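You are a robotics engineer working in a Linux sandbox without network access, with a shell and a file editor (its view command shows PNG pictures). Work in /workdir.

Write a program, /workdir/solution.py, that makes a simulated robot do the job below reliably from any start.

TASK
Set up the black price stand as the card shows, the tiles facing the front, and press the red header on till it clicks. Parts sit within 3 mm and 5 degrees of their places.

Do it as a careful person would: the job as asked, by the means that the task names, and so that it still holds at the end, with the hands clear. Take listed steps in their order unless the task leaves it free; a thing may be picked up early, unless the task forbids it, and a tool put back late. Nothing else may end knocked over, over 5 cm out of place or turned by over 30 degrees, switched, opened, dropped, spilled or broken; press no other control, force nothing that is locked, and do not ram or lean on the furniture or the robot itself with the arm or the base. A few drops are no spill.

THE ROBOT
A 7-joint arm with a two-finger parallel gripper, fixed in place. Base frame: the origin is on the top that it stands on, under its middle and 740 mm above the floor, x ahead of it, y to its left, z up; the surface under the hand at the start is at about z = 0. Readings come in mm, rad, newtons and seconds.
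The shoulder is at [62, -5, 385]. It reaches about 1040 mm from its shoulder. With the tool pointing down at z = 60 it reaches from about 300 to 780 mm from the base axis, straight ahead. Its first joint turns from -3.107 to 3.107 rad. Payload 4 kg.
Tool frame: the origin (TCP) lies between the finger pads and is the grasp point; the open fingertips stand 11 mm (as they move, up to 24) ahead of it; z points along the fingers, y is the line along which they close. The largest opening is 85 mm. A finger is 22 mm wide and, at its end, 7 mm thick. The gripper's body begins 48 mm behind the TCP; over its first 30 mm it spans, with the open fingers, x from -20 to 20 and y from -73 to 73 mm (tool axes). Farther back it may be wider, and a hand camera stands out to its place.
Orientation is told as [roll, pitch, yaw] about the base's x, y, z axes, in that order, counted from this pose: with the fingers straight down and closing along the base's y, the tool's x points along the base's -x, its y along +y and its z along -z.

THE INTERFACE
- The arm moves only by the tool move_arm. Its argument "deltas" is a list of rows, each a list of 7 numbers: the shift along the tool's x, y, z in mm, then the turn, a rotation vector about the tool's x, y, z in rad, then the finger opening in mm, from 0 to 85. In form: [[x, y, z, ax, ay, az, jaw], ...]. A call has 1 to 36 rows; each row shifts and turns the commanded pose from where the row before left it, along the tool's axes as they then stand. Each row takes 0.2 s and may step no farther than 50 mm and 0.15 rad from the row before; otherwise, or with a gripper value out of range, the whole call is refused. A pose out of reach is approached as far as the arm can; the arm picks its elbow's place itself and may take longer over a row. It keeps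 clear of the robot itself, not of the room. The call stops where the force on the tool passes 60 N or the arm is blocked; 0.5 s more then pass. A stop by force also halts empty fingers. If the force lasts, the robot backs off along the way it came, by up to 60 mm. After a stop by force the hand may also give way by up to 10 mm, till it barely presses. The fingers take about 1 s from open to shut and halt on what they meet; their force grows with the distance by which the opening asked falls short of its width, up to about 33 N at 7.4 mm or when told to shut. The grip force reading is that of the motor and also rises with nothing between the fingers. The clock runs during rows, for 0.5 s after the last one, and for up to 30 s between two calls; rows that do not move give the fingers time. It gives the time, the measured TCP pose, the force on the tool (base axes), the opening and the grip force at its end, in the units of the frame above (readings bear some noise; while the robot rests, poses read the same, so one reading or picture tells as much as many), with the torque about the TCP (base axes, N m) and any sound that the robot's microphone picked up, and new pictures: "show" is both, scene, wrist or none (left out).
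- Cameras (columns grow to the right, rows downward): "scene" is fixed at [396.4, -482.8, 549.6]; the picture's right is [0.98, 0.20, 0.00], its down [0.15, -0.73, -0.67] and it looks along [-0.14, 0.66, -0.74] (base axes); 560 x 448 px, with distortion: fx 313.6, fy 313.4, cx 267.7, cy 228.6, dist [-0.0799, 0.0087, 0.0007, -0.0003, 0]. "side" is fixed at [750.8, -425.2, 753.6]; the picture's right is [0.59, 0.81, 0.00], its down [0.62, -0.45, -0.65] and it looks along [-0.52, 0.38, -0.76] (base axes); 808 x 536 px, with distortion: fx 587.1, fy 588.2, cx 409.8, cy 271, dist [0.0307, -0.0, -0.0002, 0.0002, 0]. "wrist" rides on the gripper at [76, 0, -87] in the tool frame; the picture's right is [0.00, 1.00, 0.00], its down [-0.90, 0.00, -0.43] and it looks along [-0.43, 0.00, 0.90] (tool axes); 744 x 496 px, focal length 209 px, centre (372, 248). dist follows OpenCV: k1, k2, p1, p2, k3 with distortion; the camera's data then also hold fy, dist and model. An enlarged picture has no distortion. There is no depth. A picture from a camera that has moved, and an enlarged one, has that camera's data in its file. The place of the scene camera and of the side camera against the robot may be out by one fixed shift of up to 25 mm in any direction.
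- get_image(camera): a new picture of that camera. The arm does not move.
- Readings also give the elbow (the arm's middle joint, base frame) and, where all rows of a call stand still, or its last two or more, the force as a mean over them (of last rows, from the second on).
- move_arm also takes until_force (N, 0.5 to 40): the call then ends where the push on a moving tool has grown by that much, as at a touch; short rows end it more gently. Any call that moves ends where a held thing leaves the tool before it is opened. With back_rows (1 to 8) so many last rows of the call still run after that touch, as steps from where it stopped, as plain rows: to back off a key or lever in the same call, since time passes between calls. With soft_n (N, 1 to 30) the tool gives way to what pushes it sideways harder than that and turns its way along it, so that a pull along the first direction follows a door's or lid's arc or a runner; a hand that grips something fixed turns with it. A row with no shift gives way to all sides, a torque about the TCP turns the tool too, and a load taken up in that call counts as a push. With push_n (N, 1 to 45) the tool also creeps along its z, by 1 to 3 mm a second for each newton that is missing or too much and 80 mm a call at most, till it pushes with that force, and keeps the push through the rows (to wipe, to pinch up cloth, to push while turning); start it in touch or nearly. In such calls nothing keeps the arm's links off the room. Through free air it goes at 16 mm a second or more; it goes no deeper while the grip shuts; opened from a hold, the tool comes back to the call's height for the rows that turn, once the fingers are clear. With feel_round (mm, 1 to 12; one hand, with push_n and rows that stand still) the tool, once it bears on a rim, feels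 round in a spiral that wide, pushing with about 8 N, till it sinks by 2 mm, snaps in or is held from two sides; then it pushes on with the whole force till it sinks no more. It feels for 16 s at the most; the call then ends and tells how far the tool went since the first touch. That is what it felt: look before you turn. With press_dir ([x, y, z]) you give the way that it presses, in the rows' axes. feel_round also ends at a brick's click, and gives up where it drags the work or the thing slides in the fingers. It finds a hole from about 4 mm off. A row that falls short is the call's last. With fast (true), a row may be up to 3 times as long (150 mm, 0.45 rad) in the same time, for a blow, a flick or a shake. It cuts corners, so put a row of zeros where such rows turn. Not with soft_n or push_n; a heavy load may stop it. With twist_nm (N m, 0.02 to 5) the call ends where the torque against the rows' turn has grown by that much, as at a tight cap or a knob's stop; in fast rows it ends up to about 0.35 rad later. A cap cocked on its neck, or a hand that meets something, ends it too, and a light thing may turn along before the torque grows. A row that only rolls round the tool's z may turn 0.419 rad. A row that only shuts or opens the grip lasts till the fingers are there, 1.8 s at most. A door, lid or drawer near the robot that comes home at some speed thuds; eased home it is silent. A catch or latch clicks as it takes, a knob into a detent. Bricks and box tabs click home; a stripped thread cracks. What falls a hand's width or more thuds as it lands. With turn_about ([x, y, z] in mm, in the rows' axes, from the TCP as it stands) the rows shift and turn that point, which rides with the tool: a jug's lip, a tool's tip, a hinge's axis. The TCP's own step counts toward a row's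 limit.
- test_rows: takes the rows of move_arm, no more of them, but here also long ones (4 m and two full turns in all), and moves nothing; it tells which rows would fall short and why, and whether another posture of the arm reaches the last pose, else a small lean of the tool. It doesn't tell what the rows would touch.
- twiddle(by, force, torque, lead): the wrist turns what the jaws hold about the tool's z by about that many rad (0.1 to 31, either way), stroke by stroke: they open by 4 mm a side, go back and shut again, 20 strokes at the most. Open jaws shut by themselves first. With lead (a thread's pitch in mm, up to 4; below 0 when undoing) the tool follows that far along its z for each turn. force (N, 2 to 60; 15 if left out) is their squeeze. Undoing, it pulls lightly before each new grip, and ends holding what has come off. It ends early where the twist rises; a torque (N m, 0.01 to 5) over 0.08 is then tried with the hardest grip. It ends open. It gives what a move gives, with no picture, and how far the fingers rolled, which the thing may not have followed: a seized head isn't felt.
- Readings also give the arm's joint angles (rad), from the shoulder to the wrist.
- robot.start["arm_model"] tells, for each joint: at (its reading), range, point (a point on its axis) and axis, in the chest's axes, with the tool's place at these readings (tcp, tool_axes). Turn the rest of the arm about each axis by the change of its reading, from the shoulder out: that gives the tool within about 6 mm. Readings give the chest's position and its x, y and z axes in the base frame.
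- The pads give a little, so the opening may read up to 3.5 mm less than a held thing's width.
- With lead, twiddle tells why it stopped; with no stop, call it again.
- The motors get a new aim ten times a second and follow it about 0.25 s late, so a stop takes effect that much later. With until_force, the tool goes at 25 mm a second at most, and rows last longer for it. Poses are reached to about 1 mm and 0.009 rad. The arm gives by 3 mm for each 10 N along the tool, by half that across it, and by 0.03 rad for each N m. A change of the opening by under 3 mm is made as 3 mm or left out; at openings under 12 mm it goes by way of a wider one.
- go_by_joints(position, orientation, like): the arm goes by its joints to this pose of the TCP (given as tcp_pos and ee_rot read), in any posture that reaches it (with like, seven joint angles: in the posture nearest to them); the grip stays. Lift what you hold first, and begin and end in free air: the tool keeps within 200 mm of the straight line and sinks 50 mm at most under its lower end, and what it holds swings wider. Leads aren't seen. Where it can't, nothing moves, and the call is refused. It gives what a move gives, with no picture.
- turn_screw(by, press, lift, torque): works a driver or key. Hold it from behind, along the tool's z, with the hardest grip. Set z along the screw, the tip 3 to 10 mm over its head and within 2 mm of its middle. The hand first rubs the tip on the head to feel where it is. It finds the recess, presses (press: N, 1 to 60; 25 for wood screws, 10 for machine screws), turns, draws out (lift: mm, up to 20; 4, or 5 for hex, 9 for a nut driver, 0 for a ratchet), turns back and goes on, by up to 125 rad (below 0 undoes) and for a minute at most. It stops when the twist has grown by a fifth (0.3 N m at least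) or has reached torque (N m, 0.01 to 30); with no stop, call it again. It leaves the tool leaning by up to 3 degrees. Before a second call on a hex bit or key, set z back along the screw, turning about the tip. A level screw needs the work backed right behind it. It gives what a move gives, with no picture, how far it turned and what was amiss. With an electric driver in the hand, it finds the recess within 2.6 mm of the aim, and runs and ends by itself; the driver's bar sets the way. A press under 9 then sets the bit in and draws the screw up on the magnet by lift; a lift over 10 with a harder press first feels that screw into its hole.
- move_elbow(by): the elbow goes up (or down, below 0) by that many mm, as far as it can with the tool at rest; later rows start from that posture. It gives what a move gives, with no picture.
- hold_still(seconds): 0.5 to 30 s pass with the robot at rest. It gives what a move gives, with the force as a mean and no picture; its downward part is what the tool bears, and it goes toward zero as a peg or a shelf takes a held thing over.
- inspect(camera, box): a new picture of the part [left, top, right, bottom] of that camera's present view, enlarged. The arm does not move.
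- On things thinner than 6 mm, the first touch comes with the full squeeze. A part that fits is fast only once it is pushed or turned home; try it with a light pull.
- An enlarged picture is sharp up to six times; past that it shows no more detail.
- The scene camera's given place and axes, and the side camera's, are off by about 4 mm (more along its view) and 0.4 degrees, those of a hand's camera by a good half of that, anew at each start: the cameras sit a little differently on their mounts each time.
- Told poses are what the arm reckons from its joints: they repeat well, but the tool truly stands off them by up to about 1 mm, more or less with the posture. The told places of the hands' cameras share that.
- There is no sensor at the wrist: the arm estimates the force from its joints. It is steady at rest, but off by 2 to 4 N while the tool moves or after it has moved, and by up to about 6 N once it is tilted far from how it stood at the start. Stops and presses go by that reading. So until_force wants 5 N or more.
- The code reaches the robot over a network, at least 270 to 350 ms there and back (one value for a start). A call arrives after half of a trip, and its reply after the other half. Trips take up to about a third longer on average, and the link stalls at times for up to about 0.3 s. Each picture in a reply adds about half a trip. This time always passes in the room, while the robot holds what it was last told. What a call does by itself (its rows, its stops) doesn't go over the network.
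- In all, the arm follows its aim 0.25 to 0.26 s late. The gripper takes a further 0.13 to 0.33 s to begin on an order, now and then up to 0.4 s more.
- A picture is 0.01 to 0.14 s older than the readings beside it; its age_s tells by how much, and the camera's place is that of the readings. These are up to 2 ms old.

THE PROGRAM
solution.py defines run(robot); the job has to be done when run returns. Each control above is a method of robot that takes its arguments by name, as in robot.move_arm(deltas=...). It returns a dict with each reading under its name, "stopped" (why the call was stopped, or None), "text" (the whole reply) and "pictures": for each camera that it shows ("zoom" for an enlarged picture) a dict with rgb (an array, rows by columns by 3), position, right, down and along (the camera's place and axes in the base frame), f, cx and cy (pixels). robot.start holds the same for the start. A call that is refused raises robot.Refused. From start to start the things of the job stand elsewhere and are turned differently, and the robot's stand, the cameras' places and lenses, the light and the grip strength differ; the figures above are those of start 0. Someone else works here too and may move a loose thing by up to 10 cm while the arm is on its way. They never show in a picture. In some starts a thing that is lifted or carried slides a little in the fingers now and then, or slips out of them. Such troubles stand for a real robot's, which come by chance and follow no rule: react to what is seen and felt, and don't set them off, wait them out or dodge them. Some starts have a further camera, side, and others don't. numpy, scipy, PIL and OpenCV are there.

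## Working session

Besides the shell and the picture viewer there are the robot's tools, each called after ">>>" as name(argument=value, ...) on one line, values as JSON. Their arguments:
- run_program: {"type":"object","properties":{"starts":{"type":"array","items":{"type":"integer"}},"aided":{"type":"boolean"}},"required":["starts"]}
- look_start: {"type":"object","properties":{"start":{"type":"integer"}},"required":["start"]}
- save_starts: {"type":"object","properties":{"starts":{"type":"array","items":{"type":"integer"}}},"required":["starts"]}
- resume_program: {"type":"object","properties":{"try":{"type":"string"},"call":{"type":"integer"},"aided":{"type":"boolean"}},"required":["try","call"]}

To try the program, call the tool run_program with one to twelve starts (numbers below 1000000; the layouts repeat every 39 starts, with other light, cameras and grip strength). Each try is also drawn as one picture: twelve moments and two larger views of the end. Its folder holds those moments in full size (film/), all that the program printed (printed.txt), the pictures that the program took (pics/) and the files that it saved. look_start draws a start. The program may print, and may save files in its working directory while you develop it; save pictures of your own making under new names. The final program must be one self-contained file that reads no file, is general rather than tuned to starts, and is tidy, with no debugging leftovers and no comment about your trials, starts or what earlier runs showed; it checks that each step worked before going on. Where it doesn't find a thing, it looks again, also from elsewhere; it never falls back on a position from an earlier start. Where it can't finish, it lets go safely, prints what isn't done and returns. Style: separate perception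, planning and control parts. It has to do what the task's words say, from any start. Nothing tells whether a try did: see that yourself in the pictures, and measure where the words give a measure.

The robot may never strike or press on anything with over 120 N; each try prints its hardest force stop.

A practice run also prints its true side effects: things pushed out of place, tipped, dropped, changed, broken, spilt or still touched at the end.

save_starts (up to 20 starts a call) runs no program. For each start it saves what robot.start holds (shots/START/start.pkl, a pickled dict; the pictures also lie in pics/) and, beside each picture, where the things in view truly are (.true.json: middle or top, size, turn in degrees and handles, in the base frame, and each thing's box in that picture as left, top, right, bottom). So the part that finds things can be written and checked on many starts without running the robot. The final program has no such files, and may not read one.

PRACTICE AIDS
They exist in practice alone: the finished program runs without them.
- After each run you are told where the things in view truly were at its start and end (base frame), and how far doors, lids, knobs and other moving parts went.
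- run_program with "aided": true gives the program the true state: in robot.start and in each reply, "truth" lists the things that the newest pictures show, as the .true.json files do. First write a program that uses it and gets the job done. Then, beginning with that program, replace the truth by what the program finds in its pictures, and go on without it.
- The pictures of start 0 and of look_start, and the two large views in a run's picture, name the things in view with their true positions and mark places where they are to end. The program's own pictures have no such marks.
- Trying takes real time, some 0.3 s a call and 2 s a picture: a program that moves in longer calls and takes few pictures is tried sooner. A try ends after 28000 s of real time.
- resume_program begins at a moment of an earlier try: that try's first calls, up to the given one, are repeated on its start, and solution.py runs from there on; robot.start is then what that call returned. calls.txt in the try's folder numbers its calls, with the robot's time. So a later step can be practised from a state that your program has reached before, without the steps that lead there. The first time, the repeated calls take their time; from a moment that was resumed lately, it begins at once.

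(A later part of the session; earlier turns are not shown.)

```bash
cd /workdir && cat src/3_planning.py
```

```text
# ======================================================================================
# Planning
# ======================================================================================

JAW_MARGIN = 16.0
BACK_OFF = frame(-75 * Z)
CARRY_HEIGHT = 105.0
REGRIP_COST = 6.0
SAME_SIGN = 0.76


def lift_for(shape, pose):
    """How far a thing is lifted from this pose so that it clears the low things on the table."""
    return max(CARRY_HEIGHT - lowest(shape, pose), 35.0)


class Kinematics:
    """The arm's postures, worked out for many poses at a time."""

    SWIVELS = (0.0, 0.7, -0.7)
    WRIST = 310.0

    def __init__(self, start):
        model = start["arm_model"]
        chest = frame_of_axes(start["chest position"], *start["chest axes"])
        self.zero = np.array(model["at"])
        self.low, self.high = np.array(model["range"]).T
        self.points = carry(chest, np.array(model["point"]))[..., None]
        self.axes = unit(np.array(model["axis"]) @ chest[:3, :3].T)
        self.tool = chest @ frame_of_axes(model["tcp"], *model["tool_axes"])
        self.tool[:3, :3] = Rotation.from_matrix(self.tool[:3, :3]).as_matrix()

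    def forward(self, joints):
        """The tool's poses, its Jacobians (shifts count in wrist lengths) and the joints' places."""
        turns = (joints - self.zero)[..., None] * self.axes
        turns = Rotation.from_rotvec(turns.reshape(-1, 3)).as_matrix().reshape(-1, 7, 3, 3)
        links = np.tile(np.eye(4), (len(joints), 7, 1, 1))
        links[..., :3, :3], links[..., :3, 3:] = turns, self.points - turns @ self.points
        links = np.stack(list(itertools.accumulate(links.swapaxes(0, 1), np.matmul)), axis=1)
        tools = links[:, -1] @ self.tool
        axes = (links[..., :3, :3] @ self.axes[..., None])[..., 0]
        points = (links[..., :3, :3] @ self.points + links[..., :3, 3:])[..., 0]
        shifts = np.cross(axes, tools[:, None, :3, 3] - points) / self.WRIST
        return tools, np.concatenate([shifts, axes], axis=2).swapaxes(1, 2), points

    def poses(self, joints):
        return self.forward(np.atleast_2d(joints))[0]

    def solve(self, poses, joints, rounds=12, keep_swivel=False):
        """Postures near the given ones, and whether they reach the poses."""
        for _ in range(rounds):
            tools, slopes, _ = self.forward(joints)
            turns = Rotation.from_matrix(poses[:, :3, :3] @ tools[:, :3, :3].swapaxes(1, 2))
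            miss = np.hstack([(poses - tools)[:, :3, 3] / self.WRIST, turns.as_rotvec()])
            slopes[:, :, 2] *= not keep_swivel
            damped = slopes @ slopes.swapaxes(1, 2) + 1e-3 * np.eye(6)
            step = (slopes.swapaxes(1, 2) @ np.linalg.solve(damped, miss[..., None]))[..., 0]
            step /= np.maximum(np.abs(step).max(1, keepdims=True) / 0.6, 1)
            joints = np.clip(joints + step, self.low + 0.04, self.high - 0.04)
        return joints, np.linalg.norm(miss, axis=1) < 3e-3

    def seeds(self, poses, swivels):
        """Rough elbow-up postures."""
        wrists = poses[:, :3, 3] - self.WRIST * poses[:, :3, 2] - SHOULDER
        joints = np.tile([0.0, 0.6, 0.0, 1.6, 0.0, 0.9, 0.0], (len(poses), 1))
        joints[:, 0], joints[:, 2] = np.arctan2(wrists[:, 1], wrists[:, 0]) + 0.7 * swivels, swivels
        left = self.poses(joints)[:, :3, :3].swapaxes(1, 2) @ poses[:, :3, :3]
        roll = joints[:, 6] - np.arctan2(left[:, 1, 0] - left[:, 0, 1], left[:, 0, 0] + left[:, 1, 1])
        joints[:, 6] = (roll + np.pi) % (2 * np.pi) - np.pi
        return joints

    def strain(self, joints):
        """How near a posture is to the joints' limits, to a stretched arm or to the robot's mast."""
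        room = np.minimum(joints - self.low, self.high - joints)
        places = self.forward(joints)[2][:, 2:, :2]
        off_mast = np.linalg.norm(np.linspace(places[:, :-1], places[:, 1:], 4) - MAST, axis=-1).min((0, 2))
        return 2 * ramp(room, 0.35, 0.04).sum(1) + 3 * ramp(joints[:, 3], 0.8, 0.3) + 8 * ramp(off_mast, 175, 100)

    def chains(self, steps):
        """For poses (steps, rows, 4, 4) to be passed in turn: each row's cost and its postures."""
        count = steps.shape[1]
        steps = np.tile(steps, (1, len(self.SWIVELS), 1, 1))
        swivels = np.repeat(self.SWIVELS, count)
        joints = self.solve(steps[0], self.seeds(steps[0], swivels), keep_swivel=True)[0]
        costs, chain = np.abs(swivels), []
        for poses in steps:
            before = joints
            joints, reached = self.solve(poses, joints, 6)
            smooth = np.abs(joints - before).max(1) < 0.9
            costs = costs + np.where(reached & smooth, self.strain(joints) / len(steps), np.inf)
            chain.append(joints)
        best = costs.reshape(-1, count).argmin(0) * count + np.arange(count)
        return costs[best], np.array(chain)[:, best]


@dataclass
class Grips:
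    """Ways to hold a box-shaped thing between the pads, as tool poses in the thing's frame.
    Grips of one kind differ only in where the pads lie on it."""
    poses: np.ndarray
    widths: np.ndarray
    kinds: np.ndarray
    costs: np.ndarray

    @classmethod
    def only(cls, pose, width):
        return cls(pose[None], np.array([width]), np.zeros(1, int), np.zeros(1))

    @classmethod
    def of(cls, shape, lens):
        half, corners = shape.solids.halves[0], shape.solids.corners()
        pad = np.array(list(itertools.product(np.arange(-10, 11, 4), [0], np.arange(-37, 0, 3))))
        found = []
        kinds = itertools.product(np.flatnonzero(half < 32), np.radians(np.arange(0, 360, 15)), (1, -1))
        for kind, (axis, angle, side) in enumerate(kinds):
            width, y = 2 * half[axis], side * np.eye(3)[axis]
            z = np.roll([0, np.cos(angle), np.sin(angle)], axis)
            tip = fingertip(width)
            spots = [{0.0, *np.clip([room, -room], -30, 30), *np.clip([room, -room], -85, 85)}
                     for room in np.maximum(half - 15, 0) * (1 - np.abs(y))]
            for anchor, depth in itertools.product(itertools.product(*spots), (13, 8, 3, -2)):
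                pose = frame_of_axes(anchor + (depth - tip) * z, np.cross(y, z), y, z)
                area = 12 * (np.abs(carry(pose, pad + tip * Z)) < half).all(1).sum()
                lever = np.linalg.norm(anchor)
                if area >= 120:
                    cost = 3 * ramp(area, 560, 120) + lever / 100 + 4 * ramp(lever, 35, 85) + width / 30
                    found.append((pose, width, kind, cost))
        grips = cls(*map(np.array, zip(*found)))
        for width in set(grips.widths):
            rows = grips.widths == width
            back = inverse(grips.poses[rows])
            in_tool = corners @ back[:, :3, :3].swapaxes(1, 2) + back[:, None, :3, 3]
            grips.costs[rows] += 2 * (lens.shows(in_tool, hand_boxes(width), 35).sum(1) < 2)
        eyes = (grips.poses @ lens.mount)[:, :3, 3]
        grips.costs += 4 * ramp(np.linalg.norm(np.maximum(np.abs(eyes) - half, 0), axis=1), 65, 35)
        return grips


@dataclass
class Move:
    """One pick and place: the grip, where the thing is to go, and the postures over both ends."""
    cost: float
    grip: np.ndarray
    width: float
    goal: np.ndarray
    before_pick: np.ndarray
    before_place: np.ndarray


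class Planner:
    def __init__(self, start, lens):
        self.kinematics, self.lens = Kinematics(start), lens
        self.grips = {shape: Grips.of(shape, lens) for shape in (TILE, HEADER)}
        self.failed_poses = []

    @staticmethod
    def obstacles(things):
        return sum((thing.boxes.grown(8 * (thing.shape is CARD)) for thing in things),
                   TABLE.at(frame(-Z)) + ROBOT_BASE.grown(3))

    @staticmethod
    def gaps(tools, carried, obstacles):
        return obstacles.clearance(tools[:, None] @ carried.frames, carried.halves)

    def chains(self, steps):
        """As the kinematics' chains, with a cost for poses like those at which the arm has failed."""
        costs, postures = self.kinematics.chains(steps)
        for pose in self.failed_poses:
            near = np.linalg.norm(steps[..., :3, 3] - pose[:3, 3], axis=-1) < 60
            alike = np.linalg.norm(steps[..., :3, :3] - pose[:3, :3], axis=(-1, -2)) < 0.45
            costs = costs + 4 * (near & alike).any(0)
        return costs, postures

    # ---- Routes ----------------------------------------------------------------------

    def hops(self, start, end):
        """Postures from start to end, so close that the tool stays near each straight line."""
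        places = self.kinematics.poses(np.linspace(start, end, 9))[:, :3, 3]
        bulge = np.linalg.norm(places - np.linspace(places[0], places[-1], 9), axis=1).max()
        if bulge < 120 and places[:, 2].min() > places[::8, 2].min() - 25:
            return [end]
        middle = (start + end) / 2
        return self.hops(start, middle) + self.hops(middle, end)

    def route(self, start, end, carried, obstacles):
        """The postures by which the hand, with what it carries, gets from start to end."""
        ends = np.array([start, end])
        tools = self.kinematics.poses(ends)
        end_gaps, ways = self.gaps(tools, carried, obstacles), [[start, end]]
        for height, back in itertools.product((180, 230, 300, 380, 460, 540), (0, 100)):
            away = tools @ frame(-back * Z)
            away[:, 2, 3] = np.maximum(away[:, 2, 3], height)
            one, two = self.kinematics.solve(away, ends)[0]
            ways += [[start, one, end], [start, two, end], [start, one, two, end]]
        best, most_room = None, -12.0
        for way in ways:
            path = self.kinematics.poses(np.concatenate(
                [np.linspace(a, b, 8 + int(16 * np.abs(a - b).max())) for a, b in zip(way, way[1:])]))
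            gone = np.linalg.norm(path[:, None, :3, 3] - tools[:, :3, 3], axis=2)
            gaps = self.gaps(path, carried, obstacles)
            room = (gaps - np.minimum((end_gaps - 3 + 0.1 * gone).min(1), 25)).min()
            if room > most_room and gaps.min() > min(end_gaps.min() - 1, 8):
                best, most_room = way, room
            if most_room > 0:
                break
        if best is None:
            raise Trouble("no free way for the arm")
        return [hop for a, b in zip(best, best[1:]) if np.abs(a - b).max() > 0.01 for hop in self.hops(a, b)]

    # ---- Viewpoints ------------------------------------------------------------------

    def overview(self, azimuth, joints):
        """Postures high over the table from which the camera looks all round."""
        azimuth = np.clip(azimuth, -2.2, 1.2)
        spot = SHOULDER[:2] + 380 * np.array([np.cos(azimuth), np.sin(azimuth)])
        yaws = azimuth + np.pi + np.array([-2.1, 0, 2.1])
        poses = np.array([level(*spot, yaw, 420) @ POINTING_DOWN for yaw in yaws])
        postures = self.kinematics.chains(poses[None])[1][0]
        return min(postures, postures[::-1], key=lambda order: abs(order[0, 6] - joints[6]))

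    def viewpoint(self, points, side, joints, hand, things):
        """A posture from which the camera sees the points well, from about the direction `side` + up."""
        middle = points.mean(0)
        poses = []
        for bearing, reach, height, (askew, lean) in itertools.product(
                np.arctan2(side[1], side[0]) + np.radians([0, 25, -25, 50, -50, 90, -90]), (100, 170, 240),
                (190, 260, 340), ((0, 0), (0.7, 0), (-0.7, 0), (1.4, 0), (-1.4, 0), (0, 0.4))):
            pose = level(0, 0, bearing + askew + np.pi, height) @ POINTING_DOWN @ frame(turn=-lean * Y)
            eye = middle[:2] + reach * np.array([np.cos(bearing), np.sin(bearing)])
            pose[:2, 3] = eye - (pose @ self.lens.mount)[:2, 3]
            poses.append(pose)
        poses = np.array(poses)
        poses = poses[self.gaps(poses, hand + HAND_CAMERA, self.obstacles(things)) > 35]
        if len(poses) == 0:
            raise Trouble("no place to look from")
        eyes, back = (poses @ self.lens.mount)[:, :3, 3], inverse(poses)
        blockers = ROBOT_BASE + boxes_of(thing for thing in things if thing.shape is CARD)
        seen = self.lens.shows(points @ back[:, :3, :3].swapaxes(1, 2) + back[:, None, :3, 3], hand.grown(4))
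        seen &= ~blockers.hide(points, eyes[:, None])
        wanted = unit(side + Z)
        costs, (postures,) = self.chains(poses[None])
        costs += 3 * ramp(self.gaps(poses, hand + HAND_CAMERA, ROBOT_BASE.grown(60)), 30, 0)
        costs += (8 * (1 - seen.mean(1)) + 8 * (1 - unit(eyes - middle) @ wanted)
                  + np.linalg.norm(eyes - middle, axis=1) / 250 + 0.1 * np.abs(postures - joints).max(1))
        if not np.isfinite(costs.min()):
            raise Trouble("no place to look from")
        return postures[costs.argmin()]

    # ---- Picking and placing ---------------------------------------------------------

    @staticmethod
    def stations(shape, pose, grips):
        """The tool backed off from the grip, at the grip, and lifted with the thing."""
        tools = pose @ grips
        return np.array([tools @ BACK_OFF, tools, raised(tools, lift_for(shape, pose))])

    def crowding(self, shape, pose, grips, width, obstacles):
        """How tight it is for the hand at the thing, open and shut, on its way in and on its way up."""
        hand = hand_boxes(width + JAW_MARGIN) + HAND_CAMERA
        backed, tools, lifted = self.stations(shape, pose, grips)
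        gaps = self.gaps(tools, hand, shape.solids.at(pose))
        hand += pad_boxes(width) + pad_boxes(width).at(HALF_TURN)
        gaps = np.minimum(gaps, self.gaps(tools, hand, obstacles))
        for end, share in itertools.product((backed, lifted), (0.25, 0.55, 1.0)):
            free = gaps > 2.5
            if free.any():
                gaps[free] = np.minimum(gaps[free], self.gaps((tools + share * (end - tools))[free], hand, obstacles))
        return np.where(gaps > 2.5, 3 * ramp(gaps, 8, 2.5), np.inf)

    def direct(self, shape, ends, obstacles, grips=None):
        """The best move in one grip that suits the thing at each of the poses `ends`, or None."""
        grips = grips or self.grips[shape]
        costs = grips.costs
        for pose in ends:
            tools = pose @ grips.poses
            lean = np.arccos(np.clip(-tools[:, 2, 2], -1, 1))
            low_camera = ramp(tools[:, 2, :3] @ self.lens.mount[:3, 3], 75, 25)
            costs = costs + np.where(lean < 1.1, lean + 3 * lean ** 3 + low_camera, np.inf)
        for pose, width in itertools.product(ends, set(grips.widths)):
            rows = np.flatnonzero(np.isfinite(costs) & (grips.widths == width))
            if len(rows):
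                costs[rows] += self.crowding(shape, pose, grips.poses[rows], width, obstacles)
        rows = np.argsort(costs)[:np.isfinite(costs).sum()]
        rows = rows[np.unique(grips.kinds[rows], return_index=True)[1]]
        if len(rows) == 0:
            return None
        steps = np.concatenate([self.stations(shape, pose, grips.poses[rows]) for pose in ends], axis=1)
        strains, postures = self.chains(steps)
        totals = costs[rows] + strains.reshape(len(ends), -1).sum(0)
        best = totals.argmin()
        if not np.isfinite(totals[best]):
            return None
        row = rows[best]
        return Move(totals[best], grips.poses[row], grips.widths[row], ends[-1],
                    postures[0, best], postures[2, best - len(rows)])

    def free_spots(self, near, things, count):
        """Roomy spots of the table, between the robot and the things that stand on it."""
        outline = np.concatenate([thing.boxes.corners()[:, :2] for thing in things] + [[(150, -100), (150, 100)]])
        hull = cv2.convexHull(outline.astype(np.float32))
        spots = np.array([(x, y, 0) for x in range(-200, 800, 30) for y in range(-700, 700, 30)
                          if cv2.pointPolygonTest(hull, (x, y), True) > 20])
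        post = Boxes.spanning((0, 0, 0, 0, 0, 250))
        room = (boxes_of(things) + ROBOT_BASE).clearance(
            np.array([frame(spot) for spot in spots])[:, None] @ post.frames, post.halves, 120.0)
        reach = np.linalg.norm((spots - SHOULDER)[:, :2], axis=1)
        costs = np.where(room > 35, np.abs(reach - 440) / 3 + np.linalg.norm(spots - near, axis=1) / 10 - room, np.inf)
        chosen = []
        while len(chosen) < count and np.isfinite(costs.min()):
            chosen.append(spots[costs.argmin()])
            costs[np.linalg.norm(spots - chosen[-1], axis=1) < 100] = np.inf
        return chosen

    def next_move(self, thing, goals, others):
        """A move to one of the goals, or else to a rest on the table from which the thing can be
        taken in a better grip."""
        shape, obstacles = thing.shape, self.obstacles(others)

        def onward(start):
            return cheapest(self.direct(shape, (start, goal), obstacles) for goal in goals)

        best = onward(thing.pose)
        least = best.cost if best else np.inf
        for tried, spot in enumerate(self.free_spots(thing.place, others, 3)):
            if least < REGRIP_COST + (14 if tried else 3):
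                break
            for rest in resting_poses(shape, spot):
                first = self.direct(shape, (thing.pose, rest), obstacles)
                if first and first.cost + REGRIP_COST < least:
                    second = onward(rest)
                    total = REGRIP_COST + first.cost + (second.cost if second else 60 - 20 * rest[2, 2])
                    if total < least:
                        best, least = first, total
        if best is None:
            raise Trouble(f"no way to take hold of the {thing.name}")
        return best

    def setting_down(self, thing, grip, width, goals, others):
        """For a thing that is held: a move to one of the goals, or else to a rest on the table."""
        obstacles, grips = self.obstacles(others), Grips.only(grip, width)
        move = cheapest(self.direct(thing.shape, (goal,), obstacles, grips) for goal in goals)
        move = move or cheapest(self.direct(thing.shape, (rest,), obstacles, grips)
                                for spot in self.free_spots(thing.place, others, 2)
                                for rest in resting_poses(thing.shape, spot))
        if move is None:
            raise Trouble(f"no place to set the {thing.name} down")
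        return move

    def assignment(self, tiles, signs, stand, things):
        """For each sign a tile that shows it, as {tile: [its slot]}, the nearest to the robot first.
        None if a sign is on no tile."""
        costs = np.full((len(signs), len(tiles)), np.inf)
        for (i, sign), (j, tile) in itertools.product(enumerate(signs), enumerate(tiles)):
            alike = likeness(sign, tile.glyphs) if tile.glyphs else 0
            if alike > SAME_SIGN:
                obstacles = self.obstacles(thing for thing in things if thing is not tile)
                move = self.direct(TILE, (tile.pose, stand.pose @ SLOTS[i]), obstacles)
                costs[i, j] = (min(move.cost, 20) if move else 20) + 20 * (1 - alike)
        choices = min(itertools.permutations(range(len(tiles)), len(signs)),
                      key=lambda choice: costs[range(len(signs)), choice].sum())
        if not np.isfinite(costs[range(len(signs)), choices].sum()):
            return None
        chosen = [(tiles[choice], [slot]) for choice, slot in zip(choices, SLOTS)]
        return dict(sorted(chosen, key=lambda entry: np.linalg.norm((entry[0].place - SHOULDER)[:2])))

    def pressing(self, header, things):
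        """A posture with the shut fingertips a little above the middle of the header."""
        leans = [0 * X] + [angle * axis for angle in (0.25, -0.25, 0.5, -0.5) for axis in (X, Y)]
        choices = list(itertools.product(leans, np.arange(4) * np.pi / 2))
        poses = np.array([header.pose @ frame(55 * Z, lean) @ frame(turn=yaw * Z) @ POINTING_DOWN
                          @ frame(-fingertip(0) * Z) for lean, yaw in choices])
        costs, (postures, _) = self.chains(np.array([poses, raised(poses, -45)]))
        costs += [6 * np.linalg.norm(lean) + abs(np.sin(yaw)) for lean, yaw in choices]
        obstacles = self.obstacles(thing for thing in things if thing is not header)
        costs[self.gaps(raised(poses, -40), hand_boxes(0) + HAND_CAMERA, obstacles) < 10] = np.inf
        if not np.isfinite(costs.min()):
            raise Trouble("no way to press on the header")
        return postures[costs.argmin()]


def cheapest(moves):
    return min(filter(None, moves), key=lambda move: move.cost, default=None)


def resting_poses(shape, spot):
    """A box-shaped thing on each face but its top, at eight yaws."""
    tips = [np.eye(4)] + [frame(turn=np.pi / 2 * axis) for axis in (Y, -Y, X, -X)]
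    return [level(*spot[:2], yaw, -lowest(shape, tip)) @ tip for tip in tips for yaw in np.arange(8) * np.pi / 4]
```

```bash
cd /workdir && cat src/4_control.py src/5_job.py
```

```text
# ======================================================================================
# Control
# ======================================================================================

class Arm:
    """The robot's calls, and what they last told."""

    def __init__(self, robot):
        self.robot, self.jaw, self.has_clicked = robot, 85.0, False
        self.note(robot.start)
        self.aim = self.pose
        self.lens = Lens(robot.start["pictures"]["wrist"], self.pose)

    def note(self, reply):
        self.pose = frame(reply["tcp_pos"], Rotation.from_euler("xyz", reply["ee_rot"]).as_rotvec()) @ POINTING_DOWN
        self.joints = np.array(reply["joint angles"])
        self.opening, self.stopped = reply["gripper_width"], reply["stopped"]
        self.has_clicked |= any(word in str(reply.get("heard")) for word in ("snap", "click"))

    def call(self, name, **arguments):
        try:
            return getattr(self.robot, name)(**arguments)
        except self.robot.Refused as refusal:
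            raise Trouble(f"{name} was refused: {refusal}") from None

    def go(self, posture, pose):
        """Goes by the joints to a posture, whose tool pose is `pose`."""
        angles = Rotation.from_matrix((pose @ POINTING_DOWN)[:3, :3]).as_euler("xyz")
        self.note(self.call("go_by_joints", position=pose[:3, 3].tolist(), orientation=angles.tolist(),
                            like=posture.tolist()))
        self.aim = self.pose if self.stopped else pose
        if apart(self.pose, pose)[0] > 8:
            raise Trouble(f"the arm stopped on its way: {self.stopped}")

    def move(self, target, step=20.0, **options):
        """Moves the tool on a straight line, in rows of about `step` mm."""
        way = inverse(self.aim) @ target
        turn = Rotation.from_matrix(way[:3, :3]).as_rotvec()
        count = int(np.clip(np.ceil(max(np.linalg.norm(way[:3, 3]) / step, np.linalg.norm(turn) / 0.05)), 1, 36))
        rows = [[*Rotation.from_rotvec(-turn * k / count).apply(way[:3, 3] / count), *turn / count, self.jaw]
                for k in range(count)]
        self.note(self.call("move_arm", deltas=np.array(rows).tolist(), **options))
        self.aim = self.pose if self.stopped else target

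    def feel_down(self, force):
        """Feels round on a rim till what is held sinks in."""
        self.note(self.call("move_arm", deltas=[[0, 0, 0, 0, 0, 0, self.jaw]] * 4, push_n=force, feel_round=4,
                            press_dir=(-self.aim[2, :3]).tolist()))
        self.aim = self.pose

    def set_jaw(self, opening):
        self.jaw = float(opening)
        self.note(self.call("move_arm", deltas=[[0, 0, 0, 0, 0, 0, self.jaw]]))

    def look(self, hand, points=None):
        """A view of the wrist camera: the whole, or enlarged on the given points."""
        if points is None:
            picture = self.call("get_image", camera="wrist")["pictures"]["wrist"]
        else:
            pixels = np.clip(self.lens.pixels(carry(inverse(self.pose), points)), 0, self.lens.size)
            low, high = pixels.min(0), pixels.max(0)
            half = np.minimum(np.maximum((high - low) / 2 + 8, self.lens.size / 12), self.lens.size / 2)
            middle = np.clip((low + high) / 2, half, self.lens.size - half)
            box = [int(edge) for edge in (*middle - half, *middle + half)]
            picture = self.call("inspect", camera="wrist", box=box)["pictures"]["zoom"]
        view = View(picture, self.lens, hand)
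        self.pose = view.tool
        return view


# ======================================================================================
# The job
# ======================================================================================

def between_pads(found, planned):
    """The grip as found, once the pads have squared the thing up and brought it to their middle."""
    slip = inverse(planned) @ found
    return planned @ frame(slip[:3, 3] * (1, 0, 1), Rotation.from_matrix(slip[:3, :3]).as_rotvec() * Y)


def heading(angle):
    return np.array([np.cos(angle), np.sin(angle), 0.0])


class Job:
    ATTEMPTS = 12
    TOUCH = 10.0

    def __init__(self, robot):
        self.arm = Arm(robot)
        self.scene = Scene(self.arm.lens)
        self.planner = Planner(robot.start, self.arm.lens)
        camera = robot.start["pictures"]["scene"]
        aim = camera["position"] - camera["along"] * camera["position"][2] / camera["along"][2]
        self.azimuth = np.arctan2(*(aim - SHOULDER)[1::-1])
        self.held = self.grip = self.width = None
        self.seats, self.attempt = {}, 0

    # ---- Getting about and looking ---------------------------------------------------

    def hand(self):
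        """The hand and what it holds, in the tool's frame."""
        boxes = hand_boxes(self.arm.opening)
        return boxes + self.held.shape.solids.at(inverse(self.grip)) if self.held else boxes

    def travel(self, posture):
        obstacles = self.planner.obstacles(self.scene.things)
        if not self.scene.card.is_found:
            obstacles += TABLE.at(frame(300 * Z))
        try:
            for hop in self.planner.route(self.arm.joints, posture, self.hand() + HAND_CAMERA, obstacles):
                self.arm.go(hop, self.planner.kinematics.poses(hop)[0])
        except Trouble:
            self.check_hold()
            self.planner.failed_poses.append(self.planner.kinematics.poses(posture)[0])
            raise

    def creep(self, target):
        """Moves on a straight line that should be free."""
        self.arm.move(target, until_force=self.TOUCH + 5 * bool(self.held))
        self.check_hold()
        if apart(self.arm.pose, target)[0] > 3:
            self.planner.failed_poses.append(target)
            raise Trouble(f"the hand fell short: {self.arm.stopped}")

    def rise(self, height):
        """Draws the hand out till it is that high: a load straight up, empty fingers along themselves."""
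        way = Z if self.held else -self.arm.pose[:3, 2]
        if (missing := height - self.arm.pose[2, 3]) > 5:
            out = frame(min(missing, 60) * way) @ self.arm.pose
            self.arm.move(out, until_force=20)
            self.arm.move(raised(self.arm.aim, min(height - out[2, 3], missing)), 30, until_force=20)

    def go_to_see(self, side, points):
        for tries_left in (2, 1, 0):
            try:
                return self.travel(self.planner.viewpoint(points, side, self.arm.joints, self.hand(), self.scene.things))
            except Trouble:
                if not tries_left or self.has_lost_hold():
                    raise

    def look(self, points=None):
        return self.arm.look(self.hand(), points)

    # ---- Finding things --------------------------------------------------------------

    def study(self, thing):
        """Looks at a thing from one side after another till it is read. False if it isn't there."""
        turns = (0, 0.5, -0.5) if thing.shape is CARD else (0, np.pi, 0.4, 0.4 + np.pi, -1.2, np.pi - 1.2)
        front = np.cross(thing.pose[:3, int(abs(thing.pose[2, 0]) > 0.7)], Z)
        views = []
        for turn in turns:
            side = heading(np.arctan2(front[1], front[0]) + turn + 0.3 * np.sin(2 * self.attempt))
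            self.go_to_see(side * (0.9 if len(views) < 2 else 1.4), self.scene.outline(thing))
            views.append(self.look(self.scene.outline(thing)))
            if len(views) > 1 or thing.shape is CARD:
                if not self.scene.settle(thing, views):
                    return False
                self.scene.read(thing, views)
                if thing.is_read:
                    return True
        return thing.shape not in (CARD, STAND)

    def find(self, thing, candidates):
        """Tries the likeliest poses for a thing. True if it is at one of them."""
        last = thing.pose
        for pose in candidates[:3]:
            self.scene.put(thing, pose)
            thing.is_found, thing.is_read = True, False
            try:
                if self.study(thing):
                    return True
            except Trouble as trouble:
                self.recover(trouble)
        self.scene.put(thing, last)
        thing.is_found = False
        return False

    def survey(self):
        """Looks all round from high up, and finds and reads the card and the things on the table."""
        if not self.scene.card.is_found:
            self.arm.move(raised(self.arm.pose, max(400 - self.arm.pose[2, 3], 0)), 30)
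        views = []
        for posture in self.planner.overview(self.azimuth + (0, 0.6, -0.6, 1.2, -1.2)[self.attempt % 5], self.arm.joints):
            self.travel(posture)
            views.append(self.look())
        search = Search(views, self.arm.pose[:3, 3], 600, 6, ROBOT_BASE)
        for thing in self.scene.missing:
            if thing.shape is CARD or self.scene.card.is_found:
                self.find(thing, self.scene.standing_candidates(thing, search))
        if self.scene.missing:
            raise Trouble(f"the {self.scene.missing[0].name} was not found")
        return True

    def find_again(self, thing):
        """Searches from three sides round the place where a thing was last, then farther afield."""
        half = 130 if thing.shape is TILE else 230
        area = Boxes.spanning((-half, half, -half, half, -4, half + 20))
        place = thing.place * (1, 1, 0)
        for middles in ([place], [place + 190 * heading(k * np.pi / 3) for k in range(6)]):
            patches = [middle + SIGNS * (half, half, 0) for middle in middles]
            views = []
            for k in range(3):
                self.go_to_see(0.5 * heading(self.azimuth + 2.1 * k + self.attempt), np.concatenate(patches))
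                views.append([self.look(patch) for patch in patches])
            for middle, its_views in zip(middles, zip(*views)):
                if thing.shape in (TILE, HEADER):
                    candidates = self.scene.tumbled_candidates(thing, its_views, area.at(frame(middle)))
                else:
                    search = Search(its_views, middle, 130, 4, ROBOT_BASE + self.scene.card.boxes)
                    candidates = self.scene.standing_candidates(thing, search)
                if self.find(thing, candidates):
                    return
        raise Trouble(f"the {thing.name} was not found again")

    def confirm(self, *things):
        """Measures things once more from where the hand is, and gives the view."""
        view = self.look(self.scene.outline(things[0]))
        for thing in things:
            if not self.scene.confirm(thing, view):
                thing.carrier, thing.is_found = None, False
                raise Trouble(f"the {thing.name} is not where it was")
        return view

    # ---- Picking and placing ---------------------------------------------------------

    def has_lost_hold(self):
        return self.held is not None and self.arm.opening < self.width - 5

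    def check_hold(self):
        if self.has_lost_hold():
            raise Trouble(f"the {self.held.name} slipped out of the fingers") from None

    def pick(self, thing, move):
        self.arm.set_jaw(min(move.width + JAW_MARGIN, 85))
        self.travel(move.before_pick)
        for distance in (30, 0):
            self.confirm(*filter(None, (thing.carrier, thing)))
            self.creep(thing.pose @ move.grip @ frame(-distance * Z))
        self.arm.set_jaw(0)
        thing.carrier, thing.is_found = None, False
        if abs(self.arm.opening - move.width) > 4:
            raise Trouble(f"the fingers did not shut on the {thing.name}")
        self.held, self.width = thing, move.width
        self.grip = between_pads(inverse(thing.pose) @ self.arm.pose, move.grip)
        self.creep(raised(self.arm.aim, lift_for(thing.shape, thing.pose)))

    def measure_grip(self):
        """Looks how the held thing now sits in the fingers."""
        thing = self.held
        thing.pose = self.arm.pose @ inverse(self.grip)
        view = self.arm.look(hand_boxes(self.arm.opening), thing.boxes.grown(15).corners())
        self.grip = inverse(self.scene.in_hand(thing, view)) @ view.tool

    def height_over(self, goal):
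        self.check_hold()
        return (self.arm.pose @ inverse(self.grip) - goal)[2, 3]

    def place(self, goals):
        """Puts the held thing at one of the goals, or else on the table."""
        thing, stand = self.held, self.scene.stand
        self.measure_grip()
        move = self.planner.setting_down(thing, self.grip, self.width, goals, self.scene.things)
        self.travel(move.before_place)
        carrier = stand if lowest(thing.shape, move.goal) > 5 else None
        goal, seat = move.goal, inverse(stand.pose) @ move.goal
        for height in (22, 20):
            if carrier:
                self.confirm(carrier)
                goal = carrier.pose @ seat
            self.measure_grip()
            self.creep(raised(goal, height) @ self.grip)
        self.arm.move(raised(goal, -8) @ self.grip, 1.5, until_force=self.TOUCH)
        if carrier and self.height_over(goal) > 6:
            self.arm.feel_down(self.TOUCH)
        if not -6.5 < self.height_over(goal) < 6:
            raise Trouble(f"the {thing.name} did not come to rest in its place")
        thing.pose, thing.carrier = goal, carrier
        self.release()
        self.confirm(*filter(None, (carrier, thing)))

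    def release(self):
        self.arm.set_jaw(min(self.width + JAW_MARGIN, 85))
        self.held.is_found, self.held = True, None
        self.creep(self.arm.aim @ BACK_OFF)

    def recover(self, trouble):
        """After a trouble: gets the hand into free air, and looks which things have gone from their places."""
        print(f"Trying again, as {trouble}.")
        if self.has_lost_hold():
            self.held.pose, self.held = self.arm.pose @ inverse(self.grip), None
        if self.held is None and self.arm.jaw == 0:
            self.arm.set_jaw(np.clip(self.arm.opening + 10, 30, 85))
        self.rise(150 + 15 * self.attempt)
        view = self.look()
        for thing in self.scene.things:
            if thing.shape is not CARD and not thing.carrier and self.scene.has_gone(thing, view):
                thing.is_found = False

    def persist(self, step, *arguments):
        """Repeats a step till it tells that it is done, finding lost things again on the way."""
        reason = "a step kept failing"
        for self.attempt in range(self.ATTEMPTS):
            try:
                while self.seats and (lost := [thing for thing in self.scene.missing if thing is not self.held]):
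                    self.find_again(lost[0])
                if step(*arguments):
                    return
            except Trouble as trouble:
                reason = str(trouble)
                self.recover(trouble)
        raise Trouble(reason)

    # ---- The steps -------------------------------------------------------------------

    def plan(self):
        """Reads the card and the tiles, and chooses the tile for each slot."""
        scene = self.scene
        self.survey()
        self.seats = self.planner.assignment(scene.tiles, scene.card.glyphs, scene.stand, scene.things) or {}
        if not self.seats:
            scene.forget_signs()
            raise Trouble("not every sign of the card was found on a tile")
        return True

    def seat_of(self, thing):
        """The seat on the stand in which a thing sits the right way round, or None."""
        for seat in self.seats.get(thing, ()):
            distance, angle = apart(thing.pose, self.scene.stand.pose @ seat)
            if thing.is_found and thing.is_read and distance < 3 and angle < 0.07:
                return seat
        return None

    def is_seated(self, thing):
        return self.seat_of(thing) is not None

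    def deliver(self, thing):
        """Takes a thing one move nearer to its seat on the stand; one that can't be read where it
        lies goes to the open table first."""
        stand = self.scene.stand
        goals = [stand.pose @ seat for seat in self.seats[thing] if thing.is_read]
        if self.held is None and not self.is_seated(thing):
            move = self.planner.next_move(thing, goals, self.scene.others(thing))
            self.pick(thing, move)
            goals = [move.goal]
        if self.held:
            self.place(goals)
            thing.is_found = thing.is_read or self.study(thing)
        if self.is_seated(thing):
            thing.pose, thing.carrier = stand.pose @ self.seat_of(thing), stand
        return self.is_seated(thing)

    def proofread(self):
        """Looks at the stand from the front. True if all its parts sit right and show their signs."""
        stand, *parts = self.scene.family(self.scene.stand)
        self.go_to_see(-stand.pose[:3, 1], self.scene.outline(stand))
        view = self.confirm(stand, *parts)
        for tile in parts:
            if tile.shape is TILE:
                self.scene.read(tile, [view])
        return all(map(self.is_seated, self.seats))

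    def press(self):
        """Presses on the middle of the header with the shut fingers and listens for the click."""
        header = self.scene.header
        if self.deliver(header) and not self.arm.has_clicked:
            self.arm.set_jaw(0)
            self.travel(self.planner.pressing(header, self.scene.things))
            self.confirm(self.scene.stand, header)
            above = self.arm.aim
            self.creep(raised(above, -25))
            for force in (30, 40):
                if not self.arm.has_clicked:
                    self.arm.move(raised(above, -62), 1.5, until_force=force)
                    self.arm.move(raised(above, -30))
            self.arm.move(above)
        return self.is_seated(header) and self.arm.has_clicked

    def work(self):
        self.persist(self.plan)
        for _ in range(3):
            for tile in self.seats:
                self.persist(self.deliver, tile)
            try:
                if self.proofread():
                    break
            except Trouble as trouble:
                self.recover(trouble)
        else:
            raise Trouble("the tiles would not stay as the card shows them")
        self.seats[self.scene.header] = [HEADER_SEAT, HEADER_SEAT @ HALF_TURN]
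        self.arm.has_clicked = False
        self.persist(self.press)
        self.arm.set_jaw(85)
        self.persist(self.proofread)

    def withdraw(self):
        """Sets down what is still held, on a free spot or else right below, and takes the hand clear."""
        with suppress(Trouble):
            if self.held and not self.has_lost_hold():
                self.place([])
        with suppress(Trouble):
            if self.held and not self.has_lost_hold():
                self.arm.move(raised(self.arm.pose, -self.arm.pose[2, 3]), until_force=self.TOUCH)
                self.release()
        with suppress(Trouble):
            self.rise(180)

    def undone(self):
        tiles = sum(self.is_seated(thing) for thing in self.seats if thing.shape is TILE)
        is_on = self.is_seated(self.scene.header) and self.arm.has_clicked
        return f"{len(SLOTS) - tiles} of the tiles still to be set, the header {'is' if is_on else 'not'} pressed on"


def run(robot):
    job = Job(robot)
    try:
        job.work()
        print("The price stand is set up as the card shows, and the header has clicked on.")
    except Trouble as trouble:
        job.withdraw()
        print(f"Stopped, as {trouble}: {job.undone()}.")
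```

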